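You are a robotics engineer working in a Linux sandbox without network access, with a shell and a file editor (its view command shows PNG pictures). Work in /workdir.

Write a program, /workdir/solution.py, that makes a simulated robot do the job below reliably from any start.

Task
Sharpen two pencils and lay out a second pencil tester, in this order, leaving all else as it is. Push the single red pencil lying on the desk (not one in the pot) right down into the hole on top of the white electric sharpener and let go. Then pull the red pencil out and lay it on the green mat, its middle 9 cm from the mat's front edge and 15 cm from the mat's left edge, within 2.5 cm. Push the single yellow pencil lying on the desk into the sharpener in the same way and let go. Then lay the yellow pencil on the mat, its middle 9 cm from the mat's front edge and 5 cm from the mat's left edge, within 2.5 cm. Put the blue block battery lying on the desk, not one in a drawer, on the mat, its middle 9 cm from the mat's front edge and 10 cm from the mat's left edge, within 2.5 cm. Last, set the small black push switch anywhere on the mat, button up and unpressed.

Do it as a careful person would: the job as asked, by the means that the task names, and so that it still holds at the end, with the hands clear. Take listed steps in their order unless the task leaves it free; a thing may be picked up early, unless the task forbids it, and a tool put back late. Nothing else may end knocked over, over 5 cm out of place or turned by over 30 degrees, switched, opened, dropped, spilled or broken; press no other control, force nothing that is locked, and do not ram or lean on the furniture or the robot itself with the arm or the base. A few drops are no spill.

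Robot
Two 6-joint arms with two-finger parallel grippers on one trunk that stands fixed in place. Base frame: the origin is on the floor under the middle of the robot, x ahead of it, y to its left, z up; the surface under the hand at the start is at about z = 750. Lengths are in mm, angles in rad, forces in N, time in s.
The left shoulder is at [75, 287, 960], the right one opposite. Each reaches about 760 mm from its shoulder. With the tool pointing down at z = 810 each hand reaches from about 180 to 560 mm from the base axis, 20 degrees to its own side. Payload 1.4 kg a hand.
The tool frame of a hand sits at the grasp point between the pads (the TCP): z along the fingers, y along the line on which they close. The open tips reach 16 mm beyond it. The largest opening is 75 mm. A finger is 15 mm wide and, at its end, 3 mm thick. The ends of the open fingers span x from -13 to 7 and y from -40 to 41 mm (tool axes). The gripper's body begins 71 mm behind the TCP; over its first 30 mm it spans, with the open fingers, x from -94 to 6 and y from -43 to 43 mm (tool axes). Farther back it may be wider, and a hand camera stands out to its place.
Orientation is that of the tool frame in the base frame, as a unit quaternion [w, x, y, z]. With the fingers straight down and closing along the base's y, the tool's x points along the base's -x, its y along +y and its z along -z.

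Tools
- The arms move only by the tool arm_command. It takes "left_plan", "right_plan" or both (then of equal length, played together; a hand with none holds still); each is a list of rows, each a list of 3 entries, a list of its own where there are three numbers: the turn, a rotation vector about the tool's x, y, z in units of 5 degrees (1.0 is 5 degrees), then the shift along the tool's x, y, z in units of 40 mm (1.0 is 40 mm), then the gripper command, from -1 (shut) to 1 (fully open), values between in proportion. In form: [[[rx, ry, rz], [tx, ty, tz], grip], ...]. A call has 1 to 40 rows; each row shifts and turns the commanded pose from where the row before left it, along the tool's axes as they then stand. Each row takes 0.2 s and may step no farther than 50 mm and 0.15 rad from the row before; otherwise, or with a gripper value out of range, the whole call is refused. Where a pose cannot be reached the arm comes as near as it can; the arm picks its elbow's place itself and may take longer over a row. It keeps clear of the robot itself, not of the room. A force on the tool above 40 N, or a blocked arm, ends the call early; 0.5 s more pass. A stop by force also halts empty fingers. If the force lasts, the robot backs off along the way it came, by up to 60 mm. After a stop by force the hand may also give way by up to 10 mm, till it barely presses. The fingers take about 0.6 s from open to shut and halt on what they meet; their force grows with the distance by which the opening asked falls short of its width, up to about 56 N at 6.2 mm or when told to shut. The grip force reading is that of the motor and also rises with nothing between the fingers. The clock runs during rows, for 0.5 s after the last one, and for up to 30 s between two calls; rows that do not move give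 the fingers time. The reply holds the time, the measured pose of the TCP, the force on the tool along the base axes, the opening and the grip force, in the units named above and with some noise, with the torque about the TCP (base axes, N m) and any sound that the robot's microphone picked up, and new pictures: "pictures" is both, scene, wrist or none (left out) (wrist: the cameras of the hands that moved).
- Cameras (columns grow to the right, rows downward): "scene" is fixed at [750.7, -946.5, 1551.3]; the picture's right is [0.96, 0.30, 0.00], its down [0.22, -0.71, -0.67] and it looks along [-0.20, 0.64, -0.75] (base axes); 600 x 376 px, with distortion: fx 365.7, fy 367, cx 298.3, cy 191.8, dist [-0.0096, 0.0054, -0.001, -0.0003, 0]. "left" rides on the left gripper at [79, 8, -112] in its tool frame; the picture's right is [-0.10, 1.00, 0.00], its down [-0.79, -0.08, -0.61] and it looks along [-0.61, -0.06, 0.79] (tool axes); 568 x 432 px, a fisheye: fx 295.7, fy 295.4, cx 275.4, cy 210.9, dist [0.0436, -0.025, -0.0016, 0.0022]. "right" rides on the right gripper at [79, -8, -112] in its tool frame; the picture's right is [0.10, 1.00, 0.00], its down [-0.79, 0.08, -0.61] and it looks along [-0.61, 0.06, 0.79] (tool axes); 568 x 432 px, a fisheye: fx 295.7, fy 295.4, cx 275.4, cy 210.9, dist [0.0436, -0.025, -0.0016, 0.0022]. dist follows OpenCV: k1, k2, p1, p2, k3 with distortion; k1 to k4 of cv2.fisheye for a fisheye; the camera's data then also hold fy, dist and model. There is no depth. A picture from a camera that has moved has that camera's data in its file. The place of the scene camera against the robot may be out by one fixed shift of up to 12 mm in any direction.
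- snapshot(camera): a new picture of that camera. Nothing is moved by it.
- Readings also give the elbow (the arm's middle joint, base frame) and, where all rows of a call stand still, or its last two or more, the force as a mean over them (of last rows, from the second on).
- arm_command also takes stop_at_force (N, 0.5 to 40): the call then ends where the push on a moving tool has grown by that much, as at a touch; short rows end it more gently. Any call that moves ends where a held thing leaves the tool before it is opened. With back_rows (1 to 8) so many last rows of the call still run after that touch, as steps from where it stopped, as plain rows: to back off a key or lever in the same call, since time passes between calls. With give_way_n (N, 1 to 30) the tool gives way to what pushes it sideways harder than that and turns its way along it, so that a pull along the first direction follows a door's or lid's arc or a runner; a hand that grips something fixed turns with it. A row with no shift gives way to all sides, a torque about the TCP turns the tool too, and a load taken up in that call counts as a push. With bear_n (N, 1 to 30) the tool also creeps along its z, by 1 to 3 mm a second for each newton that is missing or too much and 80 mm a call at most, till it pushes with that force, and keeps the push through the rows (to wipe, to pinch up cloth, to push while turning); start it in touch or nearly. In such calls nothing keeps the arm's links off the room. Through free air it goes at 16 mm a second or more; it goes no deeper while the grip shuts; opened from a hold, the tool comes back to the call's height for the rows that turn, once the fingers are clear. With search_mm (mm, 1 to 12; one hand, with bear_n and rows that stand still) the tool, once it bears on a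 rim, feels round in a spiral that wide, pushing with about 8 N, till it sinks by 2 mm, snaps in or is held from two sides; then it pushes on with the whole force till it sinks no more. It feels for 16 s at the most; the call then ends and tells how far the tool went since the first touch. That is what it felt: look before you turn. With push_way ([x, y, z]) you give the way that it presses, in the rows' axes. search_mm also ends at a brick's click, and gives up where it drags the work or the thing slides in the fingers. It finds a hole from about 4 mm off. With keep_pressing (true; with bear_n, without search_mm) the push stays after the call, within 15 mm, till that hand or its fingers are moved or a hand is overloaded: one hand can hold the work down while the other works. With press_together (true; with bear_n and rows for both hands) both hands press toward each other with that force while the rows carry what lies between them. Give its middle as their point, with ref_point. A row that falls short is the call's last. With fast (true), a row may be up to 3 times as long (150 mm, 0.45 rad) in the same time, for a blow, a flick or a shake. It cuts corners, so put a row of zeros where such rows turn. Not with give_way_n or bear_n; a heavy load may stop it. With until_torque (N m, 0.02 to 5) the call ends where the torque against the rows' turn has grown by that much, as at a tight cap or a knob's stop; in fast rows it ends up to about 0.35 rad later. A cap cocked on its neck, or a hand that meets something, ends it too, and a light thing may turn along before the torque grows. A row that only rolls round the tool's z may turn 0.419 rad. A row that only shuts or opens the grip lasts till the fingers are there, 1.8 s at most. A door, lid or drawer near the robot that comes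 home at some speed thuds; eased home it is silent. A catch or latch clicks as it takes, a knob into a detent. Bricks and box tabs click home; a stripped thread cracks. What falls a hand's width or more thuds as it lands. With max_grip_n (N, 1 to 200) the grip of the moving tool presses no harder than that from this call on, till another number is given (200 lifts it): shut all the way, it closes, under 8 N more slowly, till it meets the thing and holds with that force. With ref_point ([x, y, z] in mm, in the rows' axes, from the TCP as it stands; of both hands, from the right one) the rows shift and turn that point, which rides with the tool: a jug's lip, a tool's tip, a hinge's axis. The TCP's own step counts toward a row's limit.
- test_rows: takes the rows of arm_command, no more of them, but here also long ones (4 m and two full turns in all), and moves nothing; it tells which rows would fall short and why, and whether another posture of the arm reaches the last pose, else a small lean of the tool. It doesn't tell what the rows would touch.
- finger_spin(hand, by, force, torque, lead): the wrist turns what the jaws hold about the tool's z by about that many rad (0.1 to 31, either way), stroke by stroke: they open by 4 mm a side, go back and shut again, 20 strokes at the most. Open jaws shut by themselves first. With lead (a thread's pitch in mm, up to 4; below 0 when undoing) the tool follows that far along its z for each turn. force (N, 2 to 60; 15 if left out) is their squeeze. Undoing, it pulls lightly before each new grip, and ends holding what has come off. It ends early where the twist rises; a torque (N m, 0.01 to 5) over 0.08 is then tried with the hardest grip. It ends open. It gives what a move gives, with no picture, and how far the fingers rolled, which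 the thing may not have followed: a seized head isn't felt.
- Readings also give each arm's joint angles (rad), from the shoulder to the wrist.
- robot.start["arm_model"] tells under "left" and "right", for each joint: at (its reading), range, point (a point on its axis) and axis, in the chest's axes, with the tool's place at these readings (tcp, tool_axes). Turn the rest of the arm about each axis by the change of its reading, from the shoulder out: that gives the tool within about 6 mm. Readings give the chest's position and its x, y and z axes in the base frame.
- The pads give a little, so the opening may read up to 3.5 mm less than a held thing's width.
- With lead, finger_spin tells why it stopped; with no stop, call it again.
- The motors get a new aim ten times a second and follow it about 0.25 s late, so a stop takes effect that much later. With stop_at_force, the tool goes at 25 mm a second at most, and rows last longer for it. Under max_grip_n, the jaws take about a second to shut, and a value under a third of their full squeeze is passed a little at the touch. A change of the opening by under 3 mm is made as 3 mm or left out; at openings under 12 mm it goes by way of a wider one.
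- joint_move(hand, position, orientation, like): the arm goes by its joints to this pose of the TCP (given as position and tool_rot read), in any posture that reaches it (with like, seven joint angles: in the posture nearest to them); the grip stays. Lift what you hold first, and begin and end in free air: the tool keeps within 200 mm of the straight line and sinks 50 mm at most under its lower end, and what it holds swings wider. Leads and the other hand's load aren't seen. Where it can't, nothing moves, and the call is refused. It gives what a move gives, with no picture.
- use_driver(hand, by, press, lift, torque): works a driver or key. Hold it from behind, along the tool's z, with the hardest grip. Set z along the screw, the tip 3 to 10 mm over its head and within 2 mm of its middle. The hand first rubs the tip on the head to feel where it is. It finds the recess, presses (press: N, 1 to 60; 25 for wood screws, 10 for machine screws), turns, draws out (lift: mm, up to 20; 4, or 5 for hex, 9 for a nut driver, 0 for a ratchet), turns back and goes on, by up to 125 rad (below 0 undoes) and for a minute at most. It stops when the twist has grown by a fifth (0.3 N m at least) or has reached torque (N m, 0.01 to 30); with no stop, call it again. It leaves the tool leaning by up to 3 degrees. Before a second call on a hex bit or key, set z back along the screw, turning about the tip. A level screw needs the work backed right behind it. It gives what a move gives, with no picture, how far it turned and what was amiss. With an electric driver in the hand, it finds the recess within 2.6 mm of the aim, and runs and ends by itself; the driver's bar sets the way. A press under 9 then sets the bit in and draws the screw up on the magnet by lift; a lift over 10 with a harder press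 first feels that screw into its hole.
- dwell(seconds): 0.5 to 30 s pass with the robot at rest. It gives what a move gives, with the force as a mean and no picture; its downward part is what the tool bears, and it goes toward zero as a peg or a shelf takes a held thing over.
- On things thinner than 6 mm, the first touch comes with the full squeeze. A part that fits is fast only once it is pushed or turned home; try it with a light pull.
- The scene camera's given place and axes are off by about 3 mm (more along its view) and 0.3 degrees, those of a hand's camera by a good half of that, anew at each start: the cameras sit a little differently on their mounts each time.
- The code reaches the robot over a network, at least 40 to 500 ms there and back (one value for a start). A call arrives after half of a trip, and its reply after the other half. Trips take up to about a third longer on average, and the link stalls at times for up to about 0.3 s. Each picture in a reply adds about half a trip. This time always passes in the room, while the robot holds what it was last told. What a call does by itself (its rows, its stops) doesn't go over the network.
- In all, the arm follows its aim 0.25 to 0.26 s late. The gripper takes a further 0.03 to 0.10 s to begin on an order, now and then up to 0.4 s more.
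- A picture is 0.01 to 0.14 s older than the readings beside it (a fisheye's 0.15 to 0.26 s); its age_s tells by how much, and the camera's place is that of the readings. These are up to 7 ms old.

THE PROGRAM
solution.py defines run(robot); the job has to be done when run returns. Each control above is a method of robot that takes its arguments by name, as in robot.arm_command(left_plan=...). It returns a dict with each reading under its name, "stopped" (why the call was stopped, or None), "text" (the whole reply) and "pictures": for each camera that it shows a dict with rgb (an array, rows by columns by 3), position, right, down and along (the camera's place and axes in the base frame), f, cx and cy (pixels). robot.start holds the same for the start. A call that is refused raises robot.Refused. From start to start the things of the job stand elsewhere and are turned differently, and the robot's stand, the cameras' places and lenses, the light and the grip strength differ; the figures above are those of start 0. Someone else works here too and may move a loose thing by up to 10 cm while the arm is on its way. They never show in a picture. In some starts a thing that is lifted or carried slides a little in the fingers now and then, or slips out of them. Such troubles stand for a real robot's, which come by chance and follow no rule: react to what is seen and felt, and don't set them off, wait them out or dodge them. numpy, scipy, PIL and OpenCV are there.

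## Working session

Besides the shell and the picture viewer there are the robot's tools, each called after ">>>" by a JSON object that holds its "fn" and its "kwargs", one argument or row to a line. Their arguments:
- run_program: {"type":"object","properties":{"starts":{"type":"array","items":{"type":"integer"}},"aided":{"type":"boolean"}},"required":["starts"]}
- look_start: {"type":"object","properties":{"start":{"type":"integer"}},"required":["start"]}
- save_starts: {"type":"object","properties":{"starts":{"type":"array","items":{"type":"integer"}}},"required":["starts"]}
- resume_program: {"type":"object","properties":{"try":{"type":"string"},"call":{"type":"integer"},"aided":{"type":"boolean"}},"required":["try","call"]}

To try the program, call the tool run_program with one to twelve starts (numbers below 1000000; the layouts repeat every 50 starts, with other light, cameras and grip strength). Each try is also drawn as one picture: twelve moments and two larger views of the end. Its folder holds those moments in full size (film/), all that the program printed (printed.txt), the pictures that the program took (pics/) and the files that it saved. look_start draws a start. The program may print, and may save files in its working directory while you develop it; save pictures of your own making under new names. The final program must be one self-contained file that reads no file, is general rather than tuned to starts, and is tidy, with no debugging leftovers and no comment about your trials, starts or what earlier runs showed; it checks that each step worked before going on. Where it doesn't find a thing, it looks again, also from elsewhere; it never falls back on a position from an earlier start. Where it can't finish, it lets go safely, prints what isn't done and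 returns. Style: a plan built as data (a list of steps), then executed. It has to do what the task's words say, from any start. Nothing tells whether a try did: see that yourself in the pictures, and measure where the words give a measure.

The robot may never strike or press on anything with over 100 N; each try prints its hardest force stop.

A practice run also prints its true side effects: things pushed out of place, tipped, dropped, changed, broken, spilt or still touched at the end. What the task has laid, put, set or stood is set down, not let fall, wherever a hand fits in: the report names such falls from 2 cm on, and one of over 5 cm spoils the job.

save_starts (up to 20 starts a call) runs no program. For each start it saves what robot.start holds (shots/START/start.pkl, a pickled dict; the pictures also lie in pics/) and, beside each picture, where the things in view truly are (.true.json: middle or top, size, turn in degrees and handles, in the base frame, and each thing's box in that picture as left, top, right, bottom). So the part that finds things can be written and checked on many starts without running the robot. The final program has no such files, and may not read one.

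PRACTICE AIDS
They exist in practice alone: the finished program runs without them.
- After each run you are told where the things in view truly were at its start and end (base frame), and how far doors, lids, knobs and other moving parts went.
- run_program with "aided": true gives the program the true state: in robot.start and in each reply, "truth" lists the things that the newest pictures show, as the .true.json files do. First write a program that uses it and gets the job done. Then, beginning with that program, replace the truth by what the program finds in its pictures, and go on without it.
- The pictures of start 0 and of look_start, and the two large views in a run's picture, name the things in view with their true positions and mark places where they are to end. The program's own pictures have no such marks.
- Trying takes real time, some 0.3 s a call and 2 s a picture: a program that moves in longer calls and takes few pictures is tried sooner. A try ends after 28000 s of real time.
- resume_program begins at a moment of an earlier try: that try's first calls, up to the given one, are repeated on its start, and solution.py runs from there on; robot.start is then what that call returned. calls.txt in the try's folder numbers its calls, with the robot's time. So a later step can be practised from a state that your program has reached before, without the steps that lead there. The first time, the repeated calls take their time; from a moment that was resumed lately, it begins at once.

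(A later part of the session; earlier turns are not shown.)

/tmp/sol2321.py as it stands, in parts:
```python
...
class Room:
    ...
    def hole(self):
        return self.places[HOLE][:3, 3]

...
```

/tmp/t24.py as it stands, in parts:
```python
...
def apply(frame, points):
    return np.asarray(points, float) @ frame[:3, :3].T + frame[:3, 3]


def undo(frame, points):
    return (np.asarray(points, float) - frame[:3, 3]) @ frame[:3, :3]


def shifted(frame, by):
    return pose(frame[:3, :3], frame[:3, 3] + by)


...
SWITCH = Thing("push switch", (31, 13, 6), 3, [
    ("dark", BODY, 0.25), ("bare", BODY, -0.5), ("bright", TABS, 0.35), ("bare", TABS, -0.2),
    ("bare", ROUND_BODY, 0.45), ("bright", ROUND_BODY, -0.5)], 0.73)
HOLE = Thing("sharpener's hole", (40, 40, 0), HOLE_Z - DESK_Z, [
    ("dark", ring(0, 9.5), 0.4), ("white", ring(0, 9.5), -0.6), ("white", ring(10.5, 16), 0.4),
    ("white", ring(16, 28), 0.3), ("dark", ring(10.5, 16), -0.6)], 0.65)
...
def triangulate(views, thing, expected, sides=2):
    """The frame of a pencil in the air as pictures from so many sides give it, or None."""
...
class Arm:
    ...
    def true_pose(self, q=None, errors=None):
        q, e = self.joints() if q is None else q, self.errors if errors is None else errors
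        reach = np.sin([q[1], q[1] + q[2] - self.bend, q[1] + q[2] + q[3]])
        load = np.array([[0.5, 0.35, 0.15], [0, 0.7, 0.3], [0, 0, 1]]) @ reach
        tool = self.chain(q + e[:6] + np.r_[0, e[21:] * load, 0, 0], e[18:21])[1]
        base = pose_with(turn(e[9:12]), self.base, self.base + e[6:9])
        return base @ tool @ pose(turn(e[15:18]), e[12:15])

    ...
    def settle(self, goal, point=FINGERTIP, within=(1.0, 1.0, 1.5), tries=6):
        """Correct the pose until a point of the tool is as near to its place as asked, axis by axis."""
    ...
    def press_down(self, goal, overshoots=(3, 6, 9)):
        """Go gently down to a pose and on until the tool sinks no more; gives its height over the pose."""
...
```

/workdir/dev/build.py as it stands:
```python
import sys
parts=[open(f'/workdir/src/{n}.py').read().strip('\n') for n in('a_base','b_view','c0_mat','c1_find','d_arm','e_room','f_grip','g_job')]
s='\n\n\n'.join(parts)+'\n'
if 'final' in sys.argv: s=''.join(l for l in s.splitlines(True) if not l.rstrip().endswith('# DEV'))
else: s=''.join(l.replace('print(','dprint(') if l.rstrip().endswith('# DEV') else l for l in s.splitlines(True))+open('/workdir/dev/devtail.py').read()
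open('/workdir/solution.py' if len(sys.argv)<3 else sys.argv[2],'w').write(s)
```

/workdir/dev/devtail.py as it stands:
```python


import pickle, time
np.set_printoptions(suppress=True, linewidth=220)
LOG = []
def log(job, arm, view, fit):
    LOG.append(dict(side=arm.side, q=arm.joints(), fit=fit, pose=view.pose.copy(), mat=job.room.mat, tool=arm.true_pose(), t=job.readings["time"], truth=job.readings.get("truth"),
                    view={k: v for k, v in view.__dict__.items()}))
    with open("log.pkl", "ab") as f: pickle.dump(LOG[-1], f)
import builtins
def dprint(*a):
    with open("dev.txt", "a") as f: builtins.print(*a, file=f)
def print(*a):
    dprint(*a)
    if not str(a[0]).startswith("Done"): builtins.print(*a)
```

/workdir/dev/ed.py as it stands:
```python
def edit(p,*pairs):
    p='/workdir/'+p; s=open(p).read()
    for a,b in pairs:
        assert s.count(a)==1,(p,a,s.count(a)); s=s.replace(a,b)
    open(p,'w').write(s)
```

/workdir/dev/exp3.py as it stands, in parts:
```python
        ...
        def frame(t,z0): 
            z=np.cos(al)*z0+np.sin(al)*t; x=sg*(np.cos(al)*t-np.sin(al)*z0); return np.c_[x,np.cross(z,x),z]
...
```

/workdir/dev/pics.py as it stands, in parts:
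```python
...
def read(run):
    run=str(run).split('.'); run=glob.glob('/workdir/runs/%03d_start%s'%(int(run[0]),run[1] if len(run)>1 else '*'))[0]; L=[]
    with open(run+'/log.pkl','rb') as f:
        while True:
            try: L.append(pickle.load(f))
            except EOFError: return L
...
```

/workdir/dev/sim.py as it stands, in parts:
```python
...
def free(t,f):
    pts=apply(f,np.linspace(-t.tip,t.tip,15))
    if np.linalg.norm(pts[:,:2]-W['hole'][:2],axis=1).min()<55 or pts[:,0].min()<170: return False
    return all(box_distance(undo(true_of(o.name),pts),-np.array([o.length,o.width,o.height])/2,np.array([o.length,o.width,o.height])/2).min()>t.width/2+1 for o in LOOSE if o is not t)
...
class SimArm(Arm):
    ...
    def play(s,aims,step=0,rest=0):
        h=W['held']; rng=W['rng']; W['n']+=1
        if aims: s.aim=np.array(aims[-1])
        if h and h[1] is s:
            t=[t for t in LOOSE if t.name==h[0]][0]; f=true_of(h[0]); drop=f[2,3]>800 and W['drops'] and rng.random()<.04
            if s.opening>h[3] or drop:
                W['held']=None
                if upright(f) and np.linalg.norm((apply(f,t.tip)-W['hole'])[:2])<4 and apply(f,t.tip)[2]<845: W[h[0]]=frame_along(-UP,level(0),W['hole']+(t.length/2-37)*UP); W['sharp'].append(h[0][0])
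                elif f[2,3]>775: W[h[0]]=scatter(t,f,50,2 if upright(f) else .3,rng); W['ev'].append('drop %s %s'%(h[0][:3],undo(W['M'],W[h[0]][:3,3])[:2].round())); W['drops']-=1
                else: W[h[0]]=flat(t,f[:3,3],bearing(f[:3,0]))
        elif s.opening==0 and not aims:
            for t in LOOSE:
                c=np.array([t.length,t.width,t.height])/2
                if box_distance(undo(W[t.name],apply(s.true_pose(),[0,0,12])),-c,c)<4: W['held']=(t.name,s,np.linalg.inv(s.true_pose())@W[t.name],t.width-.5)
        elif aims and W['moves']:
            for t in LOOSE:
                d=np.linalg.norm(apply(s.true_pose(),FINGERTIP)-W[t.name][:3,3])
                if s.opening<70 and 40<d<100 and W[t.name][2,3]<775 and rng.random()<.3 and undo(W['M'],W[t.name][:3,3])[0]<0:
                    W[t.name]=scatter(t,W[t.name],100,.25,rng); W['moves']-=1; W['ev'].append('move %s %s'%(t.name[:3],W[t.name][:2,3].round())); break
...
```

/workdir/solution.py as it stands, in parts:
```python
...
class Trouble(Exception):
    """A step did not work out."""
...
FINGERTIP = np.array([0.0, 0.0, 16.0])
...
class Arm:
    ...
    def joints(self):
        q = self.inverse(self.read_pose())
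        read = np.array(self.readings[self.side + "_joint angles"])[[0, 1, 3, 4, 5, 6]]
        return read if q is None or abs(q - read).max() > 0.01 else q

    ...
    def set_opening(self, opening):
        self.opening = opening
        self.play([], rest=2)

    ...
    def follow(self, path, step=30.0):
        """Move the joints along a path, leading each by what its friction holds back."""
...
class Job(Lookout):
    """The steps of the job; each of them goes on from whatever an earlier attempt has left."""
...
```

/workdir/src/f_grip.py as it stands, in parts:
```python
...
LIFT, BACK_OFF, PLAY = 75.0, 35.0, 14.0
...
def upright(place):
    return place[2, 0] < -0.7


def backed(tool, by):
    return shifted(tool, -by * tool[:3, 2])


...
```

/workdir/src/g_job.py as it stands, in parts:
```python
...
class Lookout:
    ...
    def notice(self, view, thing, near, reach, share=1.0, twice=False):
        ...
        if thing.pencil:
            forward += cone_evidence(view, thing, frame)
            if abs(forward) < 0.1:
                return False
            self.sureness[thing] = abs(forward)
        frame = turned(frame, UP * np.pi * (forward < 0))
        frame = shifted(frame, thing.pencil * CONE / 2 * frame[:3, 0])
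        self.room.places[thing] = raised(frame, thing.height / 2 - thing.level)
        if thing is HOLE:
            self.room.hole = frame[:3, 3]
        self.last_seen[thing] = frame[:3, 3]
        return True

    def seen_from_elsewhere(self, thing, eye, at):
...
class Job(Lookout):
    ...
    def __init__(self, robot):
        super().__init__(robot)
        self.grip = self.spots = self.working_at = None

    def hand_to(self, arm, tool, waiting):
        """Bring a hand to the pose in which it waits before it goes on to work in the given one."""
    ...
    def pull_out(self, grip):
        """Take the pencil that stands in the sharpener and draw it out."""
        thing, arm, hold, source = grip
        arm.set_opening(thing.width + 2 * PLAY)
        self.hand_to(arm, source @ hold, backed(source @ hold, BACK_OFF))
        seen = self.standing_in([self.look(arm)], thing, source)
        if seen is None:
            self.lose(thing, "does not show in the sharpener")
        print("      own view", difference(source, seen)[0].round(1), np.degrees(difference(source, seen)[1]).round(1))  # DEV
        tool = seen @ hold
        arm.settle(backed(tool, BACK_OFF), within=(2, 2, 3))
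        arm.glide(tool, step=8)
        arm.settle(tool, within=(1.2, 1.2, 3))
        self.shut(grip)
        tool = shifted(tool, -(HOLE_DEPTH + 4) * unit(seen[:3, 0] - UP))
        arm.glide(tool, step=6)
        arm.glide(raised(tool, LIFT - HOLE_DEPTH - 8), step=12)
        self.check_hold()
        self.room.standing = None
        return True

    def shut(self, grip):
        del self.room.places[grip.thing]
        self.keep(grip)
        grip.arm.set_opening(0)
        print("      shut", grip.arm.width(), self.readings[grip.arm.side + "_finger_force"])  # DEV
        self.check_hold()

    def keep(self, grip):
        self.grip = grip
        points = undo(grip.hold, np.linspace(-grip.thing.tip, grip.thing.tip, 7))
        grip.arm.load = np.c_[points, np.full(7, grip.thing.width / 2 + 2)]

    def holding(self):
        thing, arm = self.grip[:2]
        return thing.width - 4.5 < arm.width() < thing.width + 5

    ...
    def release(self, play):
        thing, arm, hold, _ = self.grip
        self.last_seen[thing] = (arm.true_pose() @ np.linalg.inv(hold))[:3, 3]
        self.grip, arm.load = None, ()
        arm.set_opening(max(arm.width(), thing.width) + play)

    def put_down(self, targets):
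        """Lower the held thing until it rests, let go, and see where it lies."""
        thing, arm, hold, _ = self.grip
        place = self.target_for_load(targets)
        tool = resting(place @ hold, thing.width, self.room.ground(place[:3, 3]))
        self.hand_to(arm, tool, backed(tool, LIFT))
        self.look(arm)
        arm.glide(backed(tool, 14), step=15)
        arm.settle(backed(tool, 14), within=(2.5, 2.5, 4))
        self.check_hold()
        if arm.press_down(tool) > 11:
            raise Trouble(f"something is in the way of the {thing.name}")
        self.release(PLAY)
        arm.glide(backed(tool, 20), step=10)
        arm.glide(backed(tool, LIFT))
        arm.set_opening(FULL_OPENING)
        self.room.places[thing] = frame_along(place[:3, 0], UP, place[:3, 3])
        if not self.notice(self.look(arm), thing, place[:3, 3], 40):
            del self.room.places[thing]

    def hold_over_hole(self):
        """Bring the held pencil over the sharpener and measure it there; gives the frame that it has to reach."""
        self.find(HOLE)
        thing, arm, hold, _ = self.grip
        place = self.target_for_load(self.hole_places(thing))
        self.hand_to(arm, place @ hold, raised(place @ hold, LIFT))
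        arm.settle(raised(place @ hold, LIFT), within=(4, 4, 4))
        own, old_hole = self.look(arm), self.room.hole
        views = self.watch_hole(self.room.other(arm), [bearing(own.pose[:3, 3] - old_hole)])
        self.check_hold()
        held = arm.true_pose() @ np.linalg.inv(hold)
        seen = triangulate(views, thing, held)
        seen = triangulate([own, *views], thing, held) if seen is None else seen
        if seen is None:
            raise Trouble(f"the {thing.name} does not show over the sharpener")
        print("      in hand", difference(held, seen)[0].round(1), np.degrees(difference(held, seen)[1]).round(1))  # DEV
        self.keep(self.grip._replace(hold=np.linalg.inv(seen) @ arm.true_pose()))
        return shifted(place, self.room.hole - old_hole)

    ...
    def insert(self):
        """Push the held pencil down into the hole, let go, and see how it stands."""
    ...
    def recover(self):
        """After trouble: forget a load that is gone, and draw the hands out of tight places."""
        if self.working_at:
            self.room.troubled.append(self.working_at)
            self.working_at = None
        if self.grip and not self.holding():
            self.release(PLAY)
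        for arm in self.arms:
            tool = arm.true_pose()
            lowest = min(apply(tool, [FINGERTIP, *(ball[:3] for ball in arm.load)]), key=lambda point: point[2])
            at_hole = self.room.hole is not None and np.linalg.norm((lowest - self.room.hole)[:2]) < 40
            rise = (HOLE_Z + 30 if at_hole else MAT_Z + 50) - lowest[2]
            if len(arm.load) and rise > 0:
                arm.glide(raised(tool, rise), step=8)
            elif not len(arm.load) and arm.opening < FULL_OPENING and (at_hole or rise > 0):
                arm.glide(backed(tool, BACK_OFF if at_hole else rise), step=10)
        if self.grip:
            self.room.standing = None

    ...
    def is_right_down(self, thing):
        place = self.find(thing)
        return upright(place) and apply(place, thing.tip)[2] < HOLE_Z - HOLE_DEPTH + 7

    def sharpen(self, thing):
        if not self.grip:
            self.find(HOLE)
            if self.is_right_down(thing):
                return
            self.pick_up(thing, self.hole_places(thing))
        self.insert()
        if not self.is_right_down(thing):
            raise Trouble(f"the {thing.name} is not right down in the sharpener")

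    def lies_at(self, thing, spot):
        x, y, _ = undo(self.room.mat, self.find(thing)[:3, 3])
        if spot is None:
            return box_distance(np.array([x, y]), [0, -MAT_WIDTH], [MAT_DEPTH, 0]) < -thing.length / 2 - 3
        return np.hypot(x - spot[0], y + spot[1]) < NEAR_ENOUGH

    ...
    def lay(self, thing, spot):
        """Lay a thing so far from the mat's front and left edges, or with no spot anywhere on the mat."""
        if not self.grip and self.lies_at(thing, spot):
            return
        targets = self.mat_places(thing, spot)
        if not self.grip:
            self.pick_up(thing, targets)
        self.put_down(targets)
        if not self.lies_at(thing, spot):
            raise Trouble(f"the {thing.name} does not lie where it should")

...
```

View /workdir/dev/m.png

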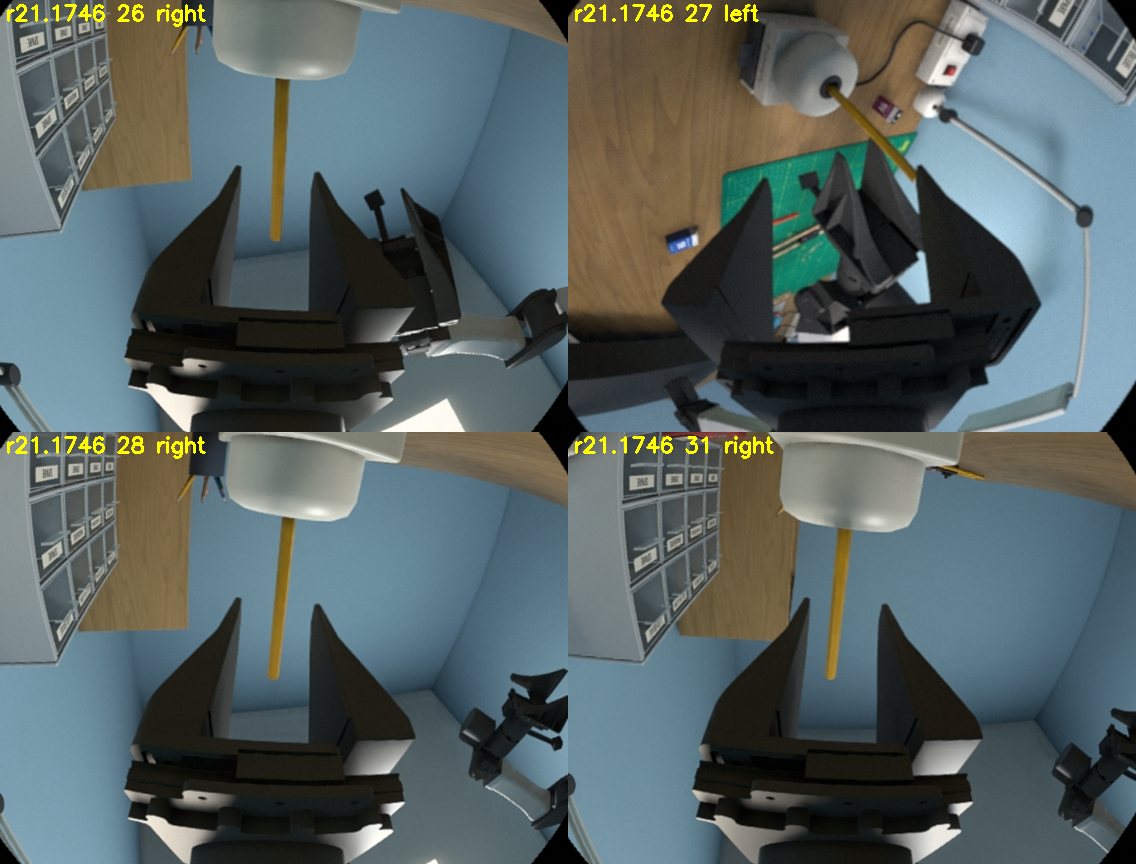

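```bash
cd /workdir && python3 - <<'EOF'
import glob,re,numpy as np
R=[]
for d in sorted(glob.glob('runs/0[12]*_start*')):
    if int(d[5:8]) not in (18,19,20,21): continue
    L=[l for l in open(d+'/dev.txt').read().split('\n') if 'sight' not in l]
    for i,l in enumerate(L):
        if 'own view' in l:
            n=[float(x) for x in re.findall(r'-?\d+\.?\d*',L[i-1])]; w=float(L[i+1].split()[1])
            pr=[x for x in L[i+2:i+9] if 'press' in x]
            R.append((d[5:],n[7],n[8],w,np.hypot(n[3],n[4])))
A=np.array([r[1:] for r in R]); print(len(A),'side sd',A[:,0].std().round(1),'depth mean/sd',A[:,1].mean().round(1),A[:,1].std().round(1),'tilt',np.percentile(A[:,3],[50,90,100]).round(2))
for r in sorted(R,key=lambda r:r[3])[:9]: print(r[0],*np.round(r[1:],2))
print([ (round(r[2],1),r[3]) for r in sorted(R,key=lambda r:r[2])[:6]],[ (round(r[2],1),r[3]) for r in sorted(R,key=lambda r:r[2])[-6:]])
print(np.corrcoef(A[A[:,2]>3][:,1],A[A[:,2]>3][:,2])[0,1])
EOF
```

```text
77 side sd 2.3 depth mean/sd -0.4 1.8 tilt [0.06 0.1  0.13]
021_start1746 -0.1 -4.1 0.0 0.08
018_start11 -0.7 -0.1 5.6 0.02
021_start1241 0.1 1.0 5.6 0.07
021_start1847 -0.4 2.6 5.6 0.05
019_start24 -0.2 -1.0 5.7 0.05
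019_start29 -0.8 0.8 5.7 0.06
021_start1746 0.2 0.3 5.7 0.05
018_start15 -0.8 4.6 5.8 0.05
019_start20 1.9 -1.6 5.8 0.07
[(-5.2, 5.9), (-4.1, 0.0), (-3.7, 6.5), (-3.6, 6.5), (-3.4, 6.5), (-3.1, 6.7)] [(1.9, 5.9), (2.0, 6.5), (2.4, 6.7), (2.6, 5.6), (3.7, 5.9), (4.6, 5.8)]
-0.2008704762973118
```

```bash
cd /workdir && python3 - <<'EOF'
import sys
sys.path.insert(0,'/workdir/dev')
from ed import edit
edit('src/g_job.py',
('''        tool = seen @ hold
        arm.settle(backed(tool, BACK_OFF), within=(2, 2, 3))
''','''        # One picture gives no depth, but the pencil has to pass through the hole.
        tool = shifted(seen, undo(seen, self.room.hole)[2] * seen[:3, 2]) @ hold
        arm.settle(backed(tool, BACK_OFF), within=(2, 2, 3))
'''))
EOF
sed -i 's/ or pts\[:,0\].min()<170/ or f[0,3]<(160 if t is SWITCH else 200) or pts[:,0].min()<(140 if t is SWITCH else 170)/' dev/sim.py
python3 - <<'EOF'
import re
s=open('/workdir/dev/sim.py').read()
s=s.replace("apply(s.true_pose(),[0,0,12])),-c,c)<4:","apply(s.true_pose(),[0,0,12])),-c,c)<4+3*(t is SWITCH):")
open('/workdir/dev/sim.py','w').write(s)
EOF
python3 dev/build.py; (timeout 1500 python3 dev/sim.py 11 1 0 > dev/sim.txt 2>&1 &) ; sleep 560; cat dev/sim.txt | cut -c1-260
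```

```text
50 of 50
```

```bash
cd /workdir && cat > dev/droptail.py <<'EOF'


_travel = Job.travel
STATE = dict(n=0)
def travel(job, arm, q):
    if "at" not in STATE:
        rng = STATE["rng"] = np.random.default_rng(int(job.robot.start["pictures"]["scene"]["rgb"].mean() * 1000))
        STATE["at"] = {("red pencil", rng.integers(1, 3)) if rng.random() < .5 else ("yellow pencil", rng.integers(1, 3)), ("block battery", 1), ("push switch", 1)}
    if len(arm.load) and job.grip:
        name = job.grip.thing.name
        STATE[name] = STATE.get(name, 0) + 1
        if (name, STATE[name]) in STATE["at"]:
            way = job.room.way(arm, q)
            if way:
                now = arm.joints()
                arm.follow([now + STATE["rng"].uniform(0.05, 1) * (way[0] - now)])
                at = apply(arm.true_pose(), FINGERTIP)
                arm.set_opening(job.grip.thing.width + 6); arm.set_opening(0)
                print("DROP", name, at.round())
                raise Trouble("slip")
    _travel(job, arm, q)
Job.travel = travel
EOF
python3 dev/build.py && cat dev/droptail.py >> solution.py
```

```text
(no output)
```

>>> {"fn": "run_program", "kwargs": {
  "starts": [6,17,30,44],
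  "aided": true
}}

```text
start 6: the program ran to its end; ended at 393 s after 229 calls; force stops 0; side effects: none; picture: runs/025_start6/film.png
truly, at the start (base frame, mm): blunt pencil middle [360.0, -49.0, 753.0], turned 0.0 degrees; sharpener hole top [490.0, 170.0, 810.0], turned -90.0 degrees; craft mat middle [666.0, -300.0, 751.0], turned -90.0 degrees; blunt pencil middle [362.0, 46.0, 753.0], turned 180.0 degrees; block battery middle [374.0, -100.0, 759.0], turned -90.0 degrees; push switch middle [338.0, -214.0, 753.0], turned 104.0 degrees; electric pencil sharpener middle [490.0, 170.0, 798.0], turned -90.0 degrees; shavings drawer middle [475.0, 170.0, 764.0], slid to 0.0 (shut 0.0, open 48.0); beech block middle [403.0, 311.0, 754.0], turned -103.0 degrees; acrylic bar middle [437.0, 294.0, 752.0], turned -88.0 degrees; steel bar middle [471.0, 318.0, 752.0], turned -96.0 degrees; copper strip middle [505.0, 300.0, 751.0], turned -81.0 degrees; glued pencil middle [627.0, -218.0, 762.0], turned 9.0 degrees; glued pencil middle [631.0, -252.0, 762.0], turned 9.0 degrees; taped battery middle [644.0, -232.0, 762.0], turned -81.0 degrees
truly, at the end (base frame, mm): blunt pencil middle [532.0, -155.0, 756.0], turned 0.0 degrees; sharpener hole top [490.0, 170.0, 810.0], turned -90.0 degrees; craft mat middle [666.0, -300.0, 751.0], turned -90.0 degrees; blunt pencil middle [518.0, -49.0, 756.0], turned 0.0 degrees; block battery middle [540.0, -96.0, 762.0], turned -90.0 degrees; push switch middle [486.0, -218.0, 756.0], turned 180.0 degrees; beech block middle [403.0, 311.0, 754.0], turned -103.0 degrees; acrylic bar middle [437.0, 294.0, 752.0], turned -88.0 degrees; finished pencil tester middle [272.0, 550.0, 762.0],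 turned -90.0 degrees; glass test dish middle [445.0, 420.0, 765.0], turned -90.0 degrees; steel bar middle [471.0, 318.0, 752.0], turned -96.0 degrees; water beaker middle [440.0, 525.0, 796.0], turned -90.0 degrees; electric pencil sharpener middle [490.0, 170.0, 798.0], turned -90.0 degrees; copper strip middle [505.0, 300.0, 751.0], turned -81.0 degrees; shavings drawer middle [475.0, 170.0, 764.0], slid to 0.0 (shut 0.0, open 48.0); release card middle [501.0, -480.0, 753.0], turned -87.0 degrees
truly, parts that move: shavings drawer slides from 0 (shut) to 48 (open) mm: 0 at the start, 0 to 0 on the way, 0 at the end; tester button slides from 0 (shut) to 2 (open) mm: -0 at the start, -0 to -0 on the way, -0 at the end; push switch button slides from 0 (shut) to 2 (open) mm: -0 at the start, -0 to -0 on the way, -0 at the end; top right parts cabinet drawer slides from 0 (shut) to 125 (open) mm: 0 at the start, 0 to 0 on the way, 0 at the end; sharpener power switch turns from -10 (shut) to 10 (open) degrees: 10 at the start, 10 to 10 on the way, 10 at the end; lamp button slides from 0 (shut) to 3 (open) mm: -0 at the start, -0 to -0 on the way, -0 at the end
DROP yellow pencil [460.  38. 898.]
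Trouble: slip
DROP block battery [490. -60. 828.]
Trouble: slip
DROP push switch [ 393. -196.  832.]
Trouble: slip

start 17: the program ran to its end; ended at 531 s after 207 calls; force stops 0; side effects: blunt pencil was dropped, not set down; blunt pencil was let fall 18 cm into its place; picture: runs/025_start17/film.png
truly, at the start (base frame, mm): blunt pencil middle [421.0, -83.0, 753.0], turned -45.0 degrees; sharpener hole top [679.0, -14.0, 810.0], turned -135.0 degrees; craft mat middle [471.0, -471.0, 751.0], turned -135.0 degrees; blunt pencil middle [470.0, 13.0, 753.0], turned 135.0 degrees; block battery middle [406.0, -123.0, 759.0], turned -135.0 degrees; push switch middle [305.0, 69.0, 753.0], turned -1.0 degrees; tape strip middle [249.0, -457.0, 754.0], its own corners [[242.0, -436.0, 754.0], [229.0, -449.0, 754.0], [255.0, -477.0, 758.0], [269.0, -464.0, 758.0]], 100% lying open; tape strip middle [227.0, -481.0, 754.0], its own corners [[219.0, -461.0, 754.0], [206.0, -475.0, 754.0], [234.0, -501.0, 758.0], [247.0, -487.0, 758.0]], 100% lying open; release card middle [227.0, -481.0, 753.0], turned -132.0 degrees; glued pencil middle [481.0, -412.0, 762.0], turned -36.0 degrees; tape strip middle [205.0, -506.0, 754.0], its own corners [[195.0, -486.0, 754.0], [183.0, -501.0, 754.0], [214.0, -525.0, 758.0], [226.0, -511.0, 758.0]], 100% lying open; glued pencil middle [502.0, -385.0, 762.0], turned -36.0 degrees; wire middle [499.0, -400.0, 772.0]; taped battery middle [503.0, -407.0, 762.0], turned -126.0 degrees; led middle [146.0, -524.0, 756.0], turned -115.0 degrees; pencil middle [244.0, -590.0, 756.0], turned -47.0 degrees
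truly, at the end (base frame, mm): blunt pencil middle [478.0, -266.0, 756.0], turned -57.0 degrees; sharpener hole top [679.0, -14.0, 810.0], turned -135.0 degrees; craft mat middle [471.0, -471.0, 751.0], turned -135.0 degrees; blunt pencil middle [791.0, -16.0, 753.0], turned -142.0 degrees; block battery middle [406.0, -123.0, 759.0], turned -135.0 degrees; push switch middle [305.0, 69.0, 753.0], turned -1.0 degrees; tape strip middle [249.0, -457.0, 754.0], its own corners [[242.0, -436.0, 754.0], [229.0, -449.0, 754.0], [255.0, -477.0, 758.0], [269.0, -464.0, 758.0]], 100% lying open; tape strip middle [227.0, -481.0, 754.0], its own corners [[219.0, -461.0, 754.0], [206.0, -475.0, 754.0], [234.0, -501.0, 758.0], [247.0, -487.0, 758.0]], 100% lying open; release card middle [227.0, -481.0, 753.0], turned -132.0 degrees; tape strip middle [205.0, -506.0, 754.0], its own corners [[195.0, -486.0, 754.0], [183.0, -501.0, 754.0], [214.0, -525.0, 758.0], [226.0, -511.0, 758.0]], 100% lying open; led middle [146.0, -524.0, 756.0], turned -115.0 degrees; glued pencil middle [481.0, -412.0, 762.0], turned -36.0 degrees; pencil middle [244.0, -590.0, 756.0], turned -47.0 degrees; glued pencil middle [502.0, -385.0, 762.0], turned -36.0 degrees; brass wool tin middle [67.0, -527.0, 766.0], turned -135.0 degrees; taped battery middle [503.0, -407.0, 762.0], turned -126.0 degrees
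truly, parts that move: shavings drawer slides from 0 (shut) to 48 (open) mm: 0 at the start, 0 to 0 on the way, 0 at the end; push switch button slides from 0 (shut) to 2 (open) mm: -0 at the start, -0 to -0 on the way, -0 at the end; top right parts cabinet drawer slides from 0 (shut) to 125 (open) mm: 0 at the start, 0 to 0 on the way, 0 at the end; sharpener power switch turns from -10 (shut) to 10 (open) degrees: 10 at the start, 10 to 10 on the way, 10 at the end
DROP yellow pencil [671. -40. 937.]
Trouble: slip
Trouble: the yellow pencil is out of both hands' reach
Trouble: the yellow pencil is out of both hands' reach
Trouble: the yellow pencil is out of both hands' reach
Trouble: the yellow pencil is out of both hands' reach
Trouble: the yellow pencil is out of both hands' reach
Trouble: the yellow pencil is out of both hands' reach
Trouble: the yellow pencil is out of both hands' reach
Trouble: the yellow pencil is out of both hands' reach
Trouble: the yellow pencil is out of both hands' reach
Not done: lay the yellow pencil on the mat; put the battery on the mat; set the push switch on the mat; check the layout

start 30: the program ran to its end; ended at 444 s after 247 calls; force stops 0; side effects: none; picture: runs/025_start30/film.png
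truly, at the start (base frame, mm): blunt pencil middle [356.0, -5.0, 753.0], turned 0.0 degrees; sharpener hole top [540.0, 170.0, 810.0], turned -90.0 degrees; craft mat middle [716.0, -300.0, 751.0], turned -90.0 degrees; blunt pencil middle [392.0, 58.0, 753.0], turned 180.0 degrees; block battery middle [424.0, -100.0, 759.0], turned -90.0 degrees; push switch middle [335.0, -133.0, 753.0], turned 154.0 degrees; electric pencil sharpener middle [540.0, 170.0, 798.0], turned -90.0 degrees; shavings drawer middle [525.0, 170.0, 764.0], slid to 0.0 (shut 0.0, open 48.0); beech block middle [453.0, 311.0, 754.0], turned -103.0 degrees; acrylic bar middle [487.0, 294.0, 752.0], turned -88.0 degrees; glued pencil middle [677.0, -218.0, 762.0], turned 9.0 degrees; release card middle [551.0, -480.0, 753.0], turned -87.0 degrees; glued pencil middle [681.0, -252.0, 762.0], turned 9.0 degrees; taped battery middle [694.0, -232.0, 762.0], turned -81.0 degrees; steel bar middle [521.0, 318.0, 752.0], turned -96.0 degrees; copper strip middle [555.0, 300.0, 751.0], turned -81.0 degrees
truly, at the end (base frame, mm): blunt pencil middle [575.0, -145.0, 756.0], turned -180.0 degrees; sharpener hole top [540.0, 170.0, 810.0], turned -90.0 degrees; craft mat middle [716.0, -300.0, 751.0], turned -90.0 degrees; blunt pencil middle [584.0, -55.0, 756.0], turned 0.0 degrees; block battery middle [585.0, -97.0, 762.0], turned -88.0 degrees; push switch middle [534.0, -198.0, 756.0], turned -180.0 degrees; beech block middle [453.0, 311.0, 754.0], turned -103.0 degrees; finished pencil tester middle [322.0, 550.0, 762.0], turned -90.0 degrees; acrylic bar middle [487.0, 294.0, 752.0], turned -88.0 degrees; glass test dish middle [495.0, 420.0, 765.0], turned -90.0 degrees; steel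 bar middle [521.0, 318.0, 752.0], turned -96.0 degrees; water beaker middle [490.0, 525.0, 796.0], turned -90.0 degrees; electric pencil sharpener middle [540.0, 170.0, 798.0], turned -90.0 degrees; copper strip middle [555.0, 300.0, 751.0], turned -81.0 degrees; shavings drawer middle [525.0, 170.0, 764.0], slid to 0.0 (shut 0.0, open 48.0); tape strip middle [549.0, -447.0, 754.0], its own corners [[530.0, -437.0, 754.0], [529.0, -456.0, 754.0], [568.0, -457.0, 758.0], [568.0, -438.0, 758.0]], 100% lying open
truly, parts that move: shavings drawer slides from 0 (shut) to 48 (open) mm: 0 at the start, 0 to 0 on the way, 0 at the end; push switch button slides from 0 (shut) to 2 (open) mm: -0 at the start, -0 to -0 on the way, -0 at the end; tester button slides from 0 (shut) to 2 (open) mm: -0 at the start, -0 to -0 on the way, -0 at the end; sharpener power switch turns from -10 (shut) to 10 (open) degrees: 10 at the start, 10 to 10 on the way, 10 at the end; lamp button slides from 0 (shut) to 3 (open) mm: -0 at the start, -0 to -0 on the way, -0 at the end; top right parts cabinet drawer slides from 0 (shut) to 125 (open) mm: 0 at the start, 0 to 0 on the way, 0 at the end
DROP red pencil [565. 145. 959.]
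Trouble: slip
Trouble: a pose is out of reach
DROP block battery [ 490. -102.  826.]
Trouble: slip
DROP push switch [ 416. -155.  835.]
Trouble: slip

start 44: the program ran to its end; ended at 452 s after 224 calls; force stops 0; side effects: stock battery was dropped, not set down; block battery was let fall 6 cm into its place; picture: runs/025_start44/film.png
truly, at the start (base frame, mm): blunt pencil middle [315.0, -65.0, 753.0], turned 0.0 degrees; sharpener hole top [490.0, 170.0, 810.0], turned -90.0 degrees; craft mat middle [666.0, -300.0, 751.0], turned -90.0 degrees; blunt pencil middle [314.0, 1.0, 753.0], turned 180.0 degrees; block battery middle [374.0, -100.0, 759.0], turned -90.0 degrees; push switch middle [357.0, -164.0, 753.0], turned -48.0 degrees; electric pencil sharpener middle [490.0, 170.0, 798.0], turned -90.0 degrees; shavings drawer middle [475.0, 170.0, 764.0], slid to 0.0 (shut 0.0, open 48.0); beech block middle [403.0, 311.0, 754.0], turned -103.0 degrees; acrylic bar middle [437.0, 294.0, 752.0], turned -88.0 degrees; glued pencil middle [627.0, -218.0, 762.0], turned 9.0 degrees; release card middle [501.0, -480.0, 753.0], turned -87.0 degrees; glued pencil middle [631.0, -252.0, 762.0], turned 9.0 degrees; steel bar middle [471.0, 318.0, 752.0], turned -96.0 degrees; taped battery middle [644.0, -232.0, 762.0], turned -81.0 degrees; copper strip middle [505.0, 300.0, 751.0], turned -81.0 degrees
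truly, at the end (base frame, mm): blunt pencil middle [529.0, -155.0, 756.0], turned 0.0 degrees; sharpener hole top [490.0, 170.0, 810.0], turned -90.0 degrees; craft mat middle [666.0, -300.0, 751.0], turned -90.0 degrees; blunt pencil middle [531.0, -52.0, 756.0], turned 0.0 degrees; block battery middle [533.0, -99.0, 762.0], turned -91.0 degrees; push switch middle [521.0, -219.0, 756.0], turned 0.0 degrees; beech block middle [403.0, 311.0, 754.0], turned -103.0 degrees; acrylic bar middle [437.0, 294.0, 752.0], turned -88.0 degrees; finished pencil tester middle [272.0, 550.0, 762.0], turned -90.0 degrees; glass test dish middle [445.0, 420.0, 765.0], turned -90.0 degrees; steel bar middle [471.0, 318.0, 752.0], turned -96.0 degrees; water beaker middle [440.0, 525.0, 796.0], turned -90.0 degrees; electric pencil sharpener middle [490.0, 170.0, 798.0], turned -90.0 degrees; copper strip middle [505.0, 300.0, 751.0], turned -81.0 degrees; tape strip middle [499.0, -447.0, 754.0], its own corners [[479.0, -437.0, 754.0], [479.0, -456.0, 754.0], [518.0, -457.0, 758.0], [518.0, -438.0, 758.0]], 100% lying open; shavings drawer middle [475.0, 170.0, 764.0], slid to 0.0 (shut 0.0, open 48.0)
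truly, parts that move: shavings drawer slides from 0 (shut) to 48 (open) mm: 0 at the start, 0 to 0 on the way, 0 at the end; tester button slides from 0 (shut) to 2 (open) mm: -0 at the start, -0 to -0 on the way, -0 at the end; push switch button slides from 0 (shut) to 2 (open) mm: -0 at the start, -0 to -0 on the way, -0 at the end; sharpener power switch turns from -10 (shut) to 10 (open) degrees: 10 at the start, 10 to 10 on the way, 10 at the end; top right parts cabinet drawer slides from 0 (shut) to 125 (open) mm: 0 at the start, 0 to 0 on the way, 0 at the end; middle right parts cabinet drawer slides from 0 (shut) to 125 (open) mm: 0 at the start, 0 to 0 on the way, 0 at the end
DROP yellow pencil [353.  42. 829.]
Trouble: slip
DROP block battery [498. -75. 827.]
Trouble: slip
DROP push switch [ 372. -138.  828.]
Trouble: slip
```

```bash
cd /workdir && python3 - <<'EOF'
import sys
sys.path.insert(0,'/workdir/dev')
from ed import edit
edit('src/g_job.py',
('''        self.grip = self.spots = self.working_at = None
''','''        self.grip = self.spots = self.working_at = None
        self.set_down, self.blocked = set(), 0
'''),
('''        del self.room.places[grip.thing]
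        self.keep(grip)
''','''        del self.room.places[grip.thing]
        self.set_down.discard(grip.thing)
        self.keep(grip)
'''),
('''    def holding(self):
''','''    def load_frame(self):
        return self.grip.arm.true_pose() @ np.linalg.inv(self.grip.hold)

    def holding(self):
'''),
('''        thing, arm, hold, _ = self.grip
        self.last_seen[thing] = (arm.true_pose() @ np.linalg.inv(hold))[:3, 3]
        self.grip, arm.load = None, ()
''','''        """Open the fingers; only what they held until now counts as set down rather than dropped."""
        thing, arm = self.grip[:2]
        if self.holding():
            self.set_down.add(thing)
        self.last_seen[thing] = self.load_frame()[:3, 3]
        self.grip, arm.load, self.blocked = None, (), 0
'''),
('''        if arm.press_down(tool) > 11:
''','''        if arm.press_down(tool) > 11 + 4 * self.blocked:
            self.blocked += 1
'''),
('''        held = arm.true_pose() @ np.linalg.inv(hold)
        seen = triangulate(views, thing, held)
''','''        held = self.load_frame()
        seen = triangulate(views, thing, held)
'''),
('''            held = arm.true_pose() @ np.linalg.inv(hold)
''','''            held = self.load_frame()
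'''),
('''        if self.grip and not self.holding():
            self.release(PLAY)
''','''        if self.grip and not self.holding():
            if upright(self.load_frame()):
                self.room.standing = self.grip.thing
            self.release(PLAY)
'''),
('''        if thing is HOLE:
            self.room.hole = frame[:3, 3]
''','''        if thing is HOLE:
            self.room.hole = frame[:3, 3]
        if thing is self.room.standing:
            self.room.standing = None
'''),
('''            if self.is_right_down(thing):
                return
''','''            if thing in self.set_down and self.is_right_down(thing):
                return
'''),
('''        if not self.grip and self.lies_at(thing, spot):
''','''        if thing in self.set_down and self.lies_at(thing, spot):
'''))
EOF
grep -n "self.grip" src/g_job.py | sed -n 1,60p | cut -c1-140 | tail -n 16; grep -B8 "pose is out of reach" runs/025_start30/dev.txt | cut -c1-150 | grep -v "sight\|ring\|notice"
```

```text
431:        self.grip, arm.load, self.blocked = None, (), 0
436:        thing, arm, hold, _ = self.grip
458:        thing, arm, hold, _ = self.grip
471:        self.keep(self.grip._replace(hold=np.linalg.inv(seen) @ arm.true_pose()))
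476:        thing, arm, hold, _ = self.grip
496:        thing, arm, hold, _ = self.grip
516:        if self.grip and not self.holding():
518:                self.room.standing = self.grip.thing
529:        if self.grip:
534:        if self.grip:
535:            self.put_down(self.desk_places(self.grip.thing))
546:        if not self.grip:
564:            if not self.grip:
579:        if not self.grip:
588:        if not self.grip:
594:        for thing, spot in sorted(laid, key=lambda entry: not (self.grip and entry[0] is self.grip.thing)):
    grip red pencil right cost 3.74 z [-0.53  0.   -0.85] x 0.8 along 1.0 [ 34.  76.  36.  37.  79. -28.]
      look 24 right 172 no fit
      look 25 right 175 no fit
Trouble: a pose is out of reach
```

```bash
cd /workdir && sed -i 's/STATE\["rng"\].uniform(0.05, 1)/STATE["rng"].uniform(0.9, 1)/; s/{("red pencil", rng.integers(1, 3)) if rng.random() < .5 else ("yellow pencil", rng.integers(1, 3)), /{("yellow pencil", 2), /' dev/droptail.py && cat >> dev/droptail.py <<'EOF'
_line_up = Job.line_up
def line_up(job, place):
    tool = _line_up(job, place)
    if "hole" not in STATE:
        STATE["hole"] = 1; arm = job.grip.arm
        arm.set_opening(13); arm.set_opening(0)
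        print("DROP over hole")
        raise Trouble("slip")
    return tool
Job.line_up = line_up
EOF
python3 dev/build.py && cat dev/droptail.py >> solution.py
```

```text
(no output)
```

>>> {"fn": "run_program", "kwargs": {
  "starts": [8,12,32],
  "aided": true
}}

```text
start 8: the program ran to its end; ended at 450 s after 245 calls; force stops 0; side effects: stock battery was dropped, not set down; block battery was let fall 6 cm into its place; picture: runs/026_start8/film.png
truly, at the start (base frame, mm): blunt pencil middle [310.0, -65.0, 753.0], turned 0.0 degrees; sharpener hole top [490.0, 170.0, 810.0], turned -90.0 degrees; craft mat middle [666.0, -300.0, 751.0], turned -90.0 degrees; blunt pencil middle [347.0, 54.0, 753.0], turned 180.0 degrees; block battery middle [374.0, -100.0, 759.0], turned -90.0 degrees; push switch middle [345.0, -216.0, 753.0], turned 179.0 degrees; electric pencil sharpener middle [490.0, 170.0, 798.0], turned -90.0 degrees; shavings drawer middle [475.0, 170.0, 764.0], slid to 0.0 (shut 0.0, open 48.0); beech block middle [403.0, 311.0, 754.0], turned -103.0 degrees; acrylic bar middle [437.0, 294.0, 752.0], turned -88.0 degrees; release card middle [501.0, -480.0, 753.0], turned -87.0 degrees; glued pencil middle [627.0, -218.0, 762.0], turned 9.0 degrees; glued pencil middle [631.0, -252.0, 762.0], turned 9.0 degrees; steel bar middle [471.0, 318.0, 752.0], turned -96.0 degrees; taped battery middle [644.0, -232.0, 762.0], turned -81.0 degrees; copper strip middle [505.0, 300.0, 751.0], turned -81.0 degrees
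truly, at the end (base frame, mm): blunt pencil middle [529.0, -157.0, 756.0], turned 1.0 degrees; sharpener hole top [490.0, 170.0, 810.0], turned -90.0 degrees; craft mat middle [666.0, -300.0, 751.0], turned -90.0 degrees; blunt pencil middle [529.0, -54.0, 756.0], turned 168.0 degrees; block battery middle [533.0, -98.0, 762.0], turned -89.0 degrees; push switch middle [524.0, -198.0, 756.0], turned 180.0 degrees; beech block middle [403.0, 311.0, 754.0], turned -103.0 degrees; finished pencil tester middle [272.0, 550.0, 762.0], turned -90.0 degrees; acrylic bar middle [437.0, 294.0, 752.0], turned -88.0 degrees; glass test dish middle [445.0, 420.0, 765.0], turned -90.0 degrees; steel bar middle [471.0, 318.0, 752.0], turned -96.0 degrees; water beaker middle [440.0, 525.0, 796.0], turned -90.0 degrees; copper strip middle [505.0, 300.0, 751.0], turned -81.0 degrees; electric pencil sharpener middle [490.0, 170.0, 798.0], turned -90.0 degrees; tape strip middle [499.0, -447.0, 754.0], its own corners [[480.0, -437.0, 754.0], [479.0, -456.0, 754.0], [518.0, -457.0, 758.0], [518.0, -438.0, 758.0]], 100% lying open; shavings drawer middle [475.0, 170.0, 764.0], slid to 0.0 (shut 0.0, open 48.0)
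truly, parts that move: shavings drawer slides from 0 (shut) to 48 (open) mm: 0 at the start, 0 to 0 on the way, 0 at the end; push switch button slides from 0 (shut) to 2 (open) mm: -0 at the start, -0 to -0 on the way, -0 at the end; tester button slides from 0 (shut) to 2 (open) mm: -0 at the start, -0 to -0 on the way, -0 at the end; top right parts cabinet drawer slides from 0 (shut) to 125 (open) mm: 0 at the start, 0 to 0 on the way, 0 at the end; lamp button slides from 0 (shut) to 3 (open) mm: -0 at the start, -0 to -0 on the way, -0 at the end; sharpener power switch turns from -10 (shut) to 10 (open) degrees: 10 at the start, 10 to 10 on the way, 10 at the end
DROP over hole
Trouble: slip
DROP yellow pencil [534.  70. 995.]
Trouble: slip
DROP block battery [ 506. -105.  826.]
Trouble: slip
DROP push switch [ 470. -224.  831.]
Trouble: slip

start 12: the program ran to its end; ended at 442 s after 265 calls; force stops 0; side effects: none; picture: runs/026_start12/film.png
truly, at the start (base frame, mm): blunt pencil middle [328.0, -99.0, 753.0], turned 0.0 degrees; sharpener hole top [490.0, 120.0, 810.0], turned -90.0 degrees; craft mat middle [666.0, -350.0, 751.0], turned -90.0 degrees; blunt pencil middle [355.0, -29.0, 753.0], turned 180.0 degrees; block battery middle [374.0, -150.0, 759.0], turned -90.0 degrees; push switch middle [348.0, -231.0, 753.0], turned -145.0 degrees; electric pencil sharpener middle [490.0, 120.0, 798.0], turned -90.0 degrees; shavings drawer middle [475.0, 120.0, 764.0], slid to 0.0 (shut 0.0, open 48.0); beech block middle [403.0, 261.0, 754.0], turned -103.0 degrees; acrylic bar middle [437.0, 244.0, 752.0], turned -88.0 degrees; glued pencil middle [627.0, -268.0, 762.0], turned 9.0 degrees; steel bar middle [471.0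, 268.0, 752.0], turned -96.0 degrees; glued pencil middle [631.0, -302.0, 762.0], turned 9.0 degrees; copper strip middle [505.0, 250.0, 751.0], turned -81.0 degrees; taped battery middle [644.0, -282.0, 762.0], turned -81.0 degrees; release card middle [501.0, -530.0, 753.0], turned -87.0 degrees
truly, at the end (base frame, mm): blunt pencil middle [530.0, -199.0, 756.0], turned 158.0 degrees; sharpener hole top [490.0, 120.0, 810.0], turned -90.0 degrees; craft mat middle [666.0, -350.0, 751.0], turned -90.0 degrees; blunt pencil middle [530.0, -97.0, 756.0], turned 1.0 degrees; block battery middle [537.0, -146.0, 762.0], turned -90.0 degrees; push switch middle [482.0, -269.0, 756.0], turned 180.0 degrees; tester button middle [267.0, 500.0, 777.0], slid to -0.0 (shut 0.0, open 2.0); finished pencil tester middle [272.0, 500.0, 762.0], turned -90.0 degrees; beech block middle [403.0, 261.0, 754.0], turned -103.0 degrees; glass test dish middle [445.0, 370.0, 765.0], turned -90.0 degrees; water beaker middle [440.0, 475.0, 796.0], turned -90.0 degrees; acrylic bar middle [437.0, 244.0, 752.0], turned -88.0 degrees; steel bar middle [471.0, 268.0, 752.0], turned -96.0 degrees; copper strip middle [505.0, 250.0, 751.0], turned -81.0 degrees; roll of clear tape middle [420.0, 565.0, 759.0], turned -90.0 degrees; electric pencil sharpener middle [490.0, 120.0, 798.0], turned -90.0 degrees
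truly, parts that move: shavings drawer slides from 0 (shut) to 48 (open) mm: 0 at the start, 0 to 0 on the way, 0 at the end; push switch button slides from 0 (shut) to 2 (open) mm: -0 at the start, -0 to -0 on the way, -0 at the end; lamp button slides from 0 (shut) to 3 (open) mm: -0 at the start, -0 to -0 on the way, -0 at the end; tester button slides from 0 (shut) to 2 (open) mm: -0 at the start, -0 to -0 on the way, -0 at the end; top right parts cabinet drawer slides from 0 (shut) to 125 (open) mm: 0 at the start, 0 to 0 on the way, 0 at the end; middle right parts cabinet drawer slides from 0 (shut) to 125 (open) mm: 0 at the start, 0 to 0 on the way, 0 at the end; sharpener power switch turns from -10 (shut) to 10 (open) degrees: 10 at the start, 10 to 10 on the way, 10 at the end
DROP over hole
Trouble: slip
Trouble: the red pencil has to be taken anew
DROP yellow pencil [536.  -0. 881.]
Trouble: slip
DROP block battery [ 497. -131.  827.]
Trouble: slip
DROP push switch [ 453. -214.  828.]
Trouble: slip

start 32: the program ran to its end; ended at 483 s after 264 calls; force stops 0; side effects: stock battery was dropped, not set down; block battery was let fall 6 cm into its place; push switch was let fall 5 cm into its place; picture: runs/026_start32/film.png
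truly, at the start (base frame, mm): blunt pencil middle [322.0, -54.0, 753.0], turned 0.0 degrees; sharpener hole top [490.0, 120.0, 810.0], turned -90.0 degrees; craft mat middle [666.0, -350.0, 751.0], turned -90.0 degrees; blunt pencil middle [341.0, 1.0, 753.0], turned 180.0 degrees; block battery middle [374.0, -150.0, 759.0], turned -90.0 degrees; push switch middle [343.0, -198.0, 753.0], turned -124.0 degrees; electric pencil sharpener middle [490.0, 120.0, 798.0], turned -90.0 degrees; shavings drawer middle [475.0, 120.0, 764.0], slid to 0.0 (shut 0.0, open 48.0); beech block middle [403.0, 261.0, 754.0], turned -103.0 degrees; acrylic bar middle [437.0, 244.0, 752.0], turned -88.0 degrees; glued pencil middle [627.0, -268.0, 762.0], turned 9.0 degrees; glued pencil middle [631.0, -302.0, 762.0], turned 9.0 degrees; taped battery middle [644.0, -282.0, 762.0], turned -81.0 degrees; steel bar middle [471.0, 268.0, 752.0], turned -96.0 degrees; release card middle [501.0, -530.0, 753.0], turned -87.0 degrees; copper strip middle [505.0, 250.0, 751.0], turned -81.0 degrees
truly, at the end (base frame, mm): blunt pencil middle [533.0, -202.0, 756.0], turned 158.0 degrees; sharpener hole top [490.0, 120.0, 810.0], turned -90.0 degrees; craft mat middle [666.0, -350.0, 751.0], turned -90.0 degrees; blunt pencil middle [509.0, -98.0, 756.0], turned -179.0 degrees; block battery middle [535.0, -148.0, 762.0], turned -90.0 degrees; push switch middle [480.0, -272.0, 756.0], turned 180.0 degrees; finished pencil tester middle [272.0, 500.0, 762.0], turned -90.0 degrees; beech block middle [403.0, 261.0, 754.0], turned -103.0 degrees; glass test dish middle [445.0, 370.0, 765.0], turned -90.0 degrees; water beaker middle [440.0, 475.0, 796.0], turned -90.0 degrees; acrylic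 bar middle [437.0, 244.0, 752.0], turned -88.0 degrees; steel bar middle [471.0, 268.0, 752.0], turned -96.0 degrees; copper strip middle [505.0, 250.0, 751.0], turned -81.0 degrees; roll of clear tape middle [420.0, 565.0, 759.0], turned -90.0 degrees; electric pencil sharpener middle [490.0, 120.0, 798.0], turned -90.0 degrees; shavings drawer middle [475.0, 120.0, 764.0], slid to 0.0 (shut 0.0, open 48.0)
truly, parts that move: shavings drawer slides from 0 (shut) to 48 (open) mm: 0 at the start, 0 to 0 on the way, 0 at the end; push switch button slides from 0 (shut) to 2 (open) mm: -0 at the start, -0 to -0 on the way, -0 at the end; top right parts cabinet drawer slides from 0 (shut) to 125 (open) mm: 0 at the start, 0 to 0 on the way, 0 at the end; middle right parts cabinet drawer slides from 0 (shut) to 125 (open) mm: 0 at the start, 0 to 0 on the way, 0 at the end; sharpener power switch turns from -10 (shut) to 10 (open) degrees: 10 at the start, 10 to 10 on the way, 10 at the end; lamp button slides from 0 (shut) to 3 (open) mm: -0 at the start, -0 to -0 on the way, -0 at the end
DROP over hole
Trouble: slip
DROP yellow pencil [523. -11. 953.]
Trouble: slip
DROP block battery [ 511. -151.  830.]
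Trouble: slip
DROP push switch [ 473. -232.  829.]
Trouble: slip
```

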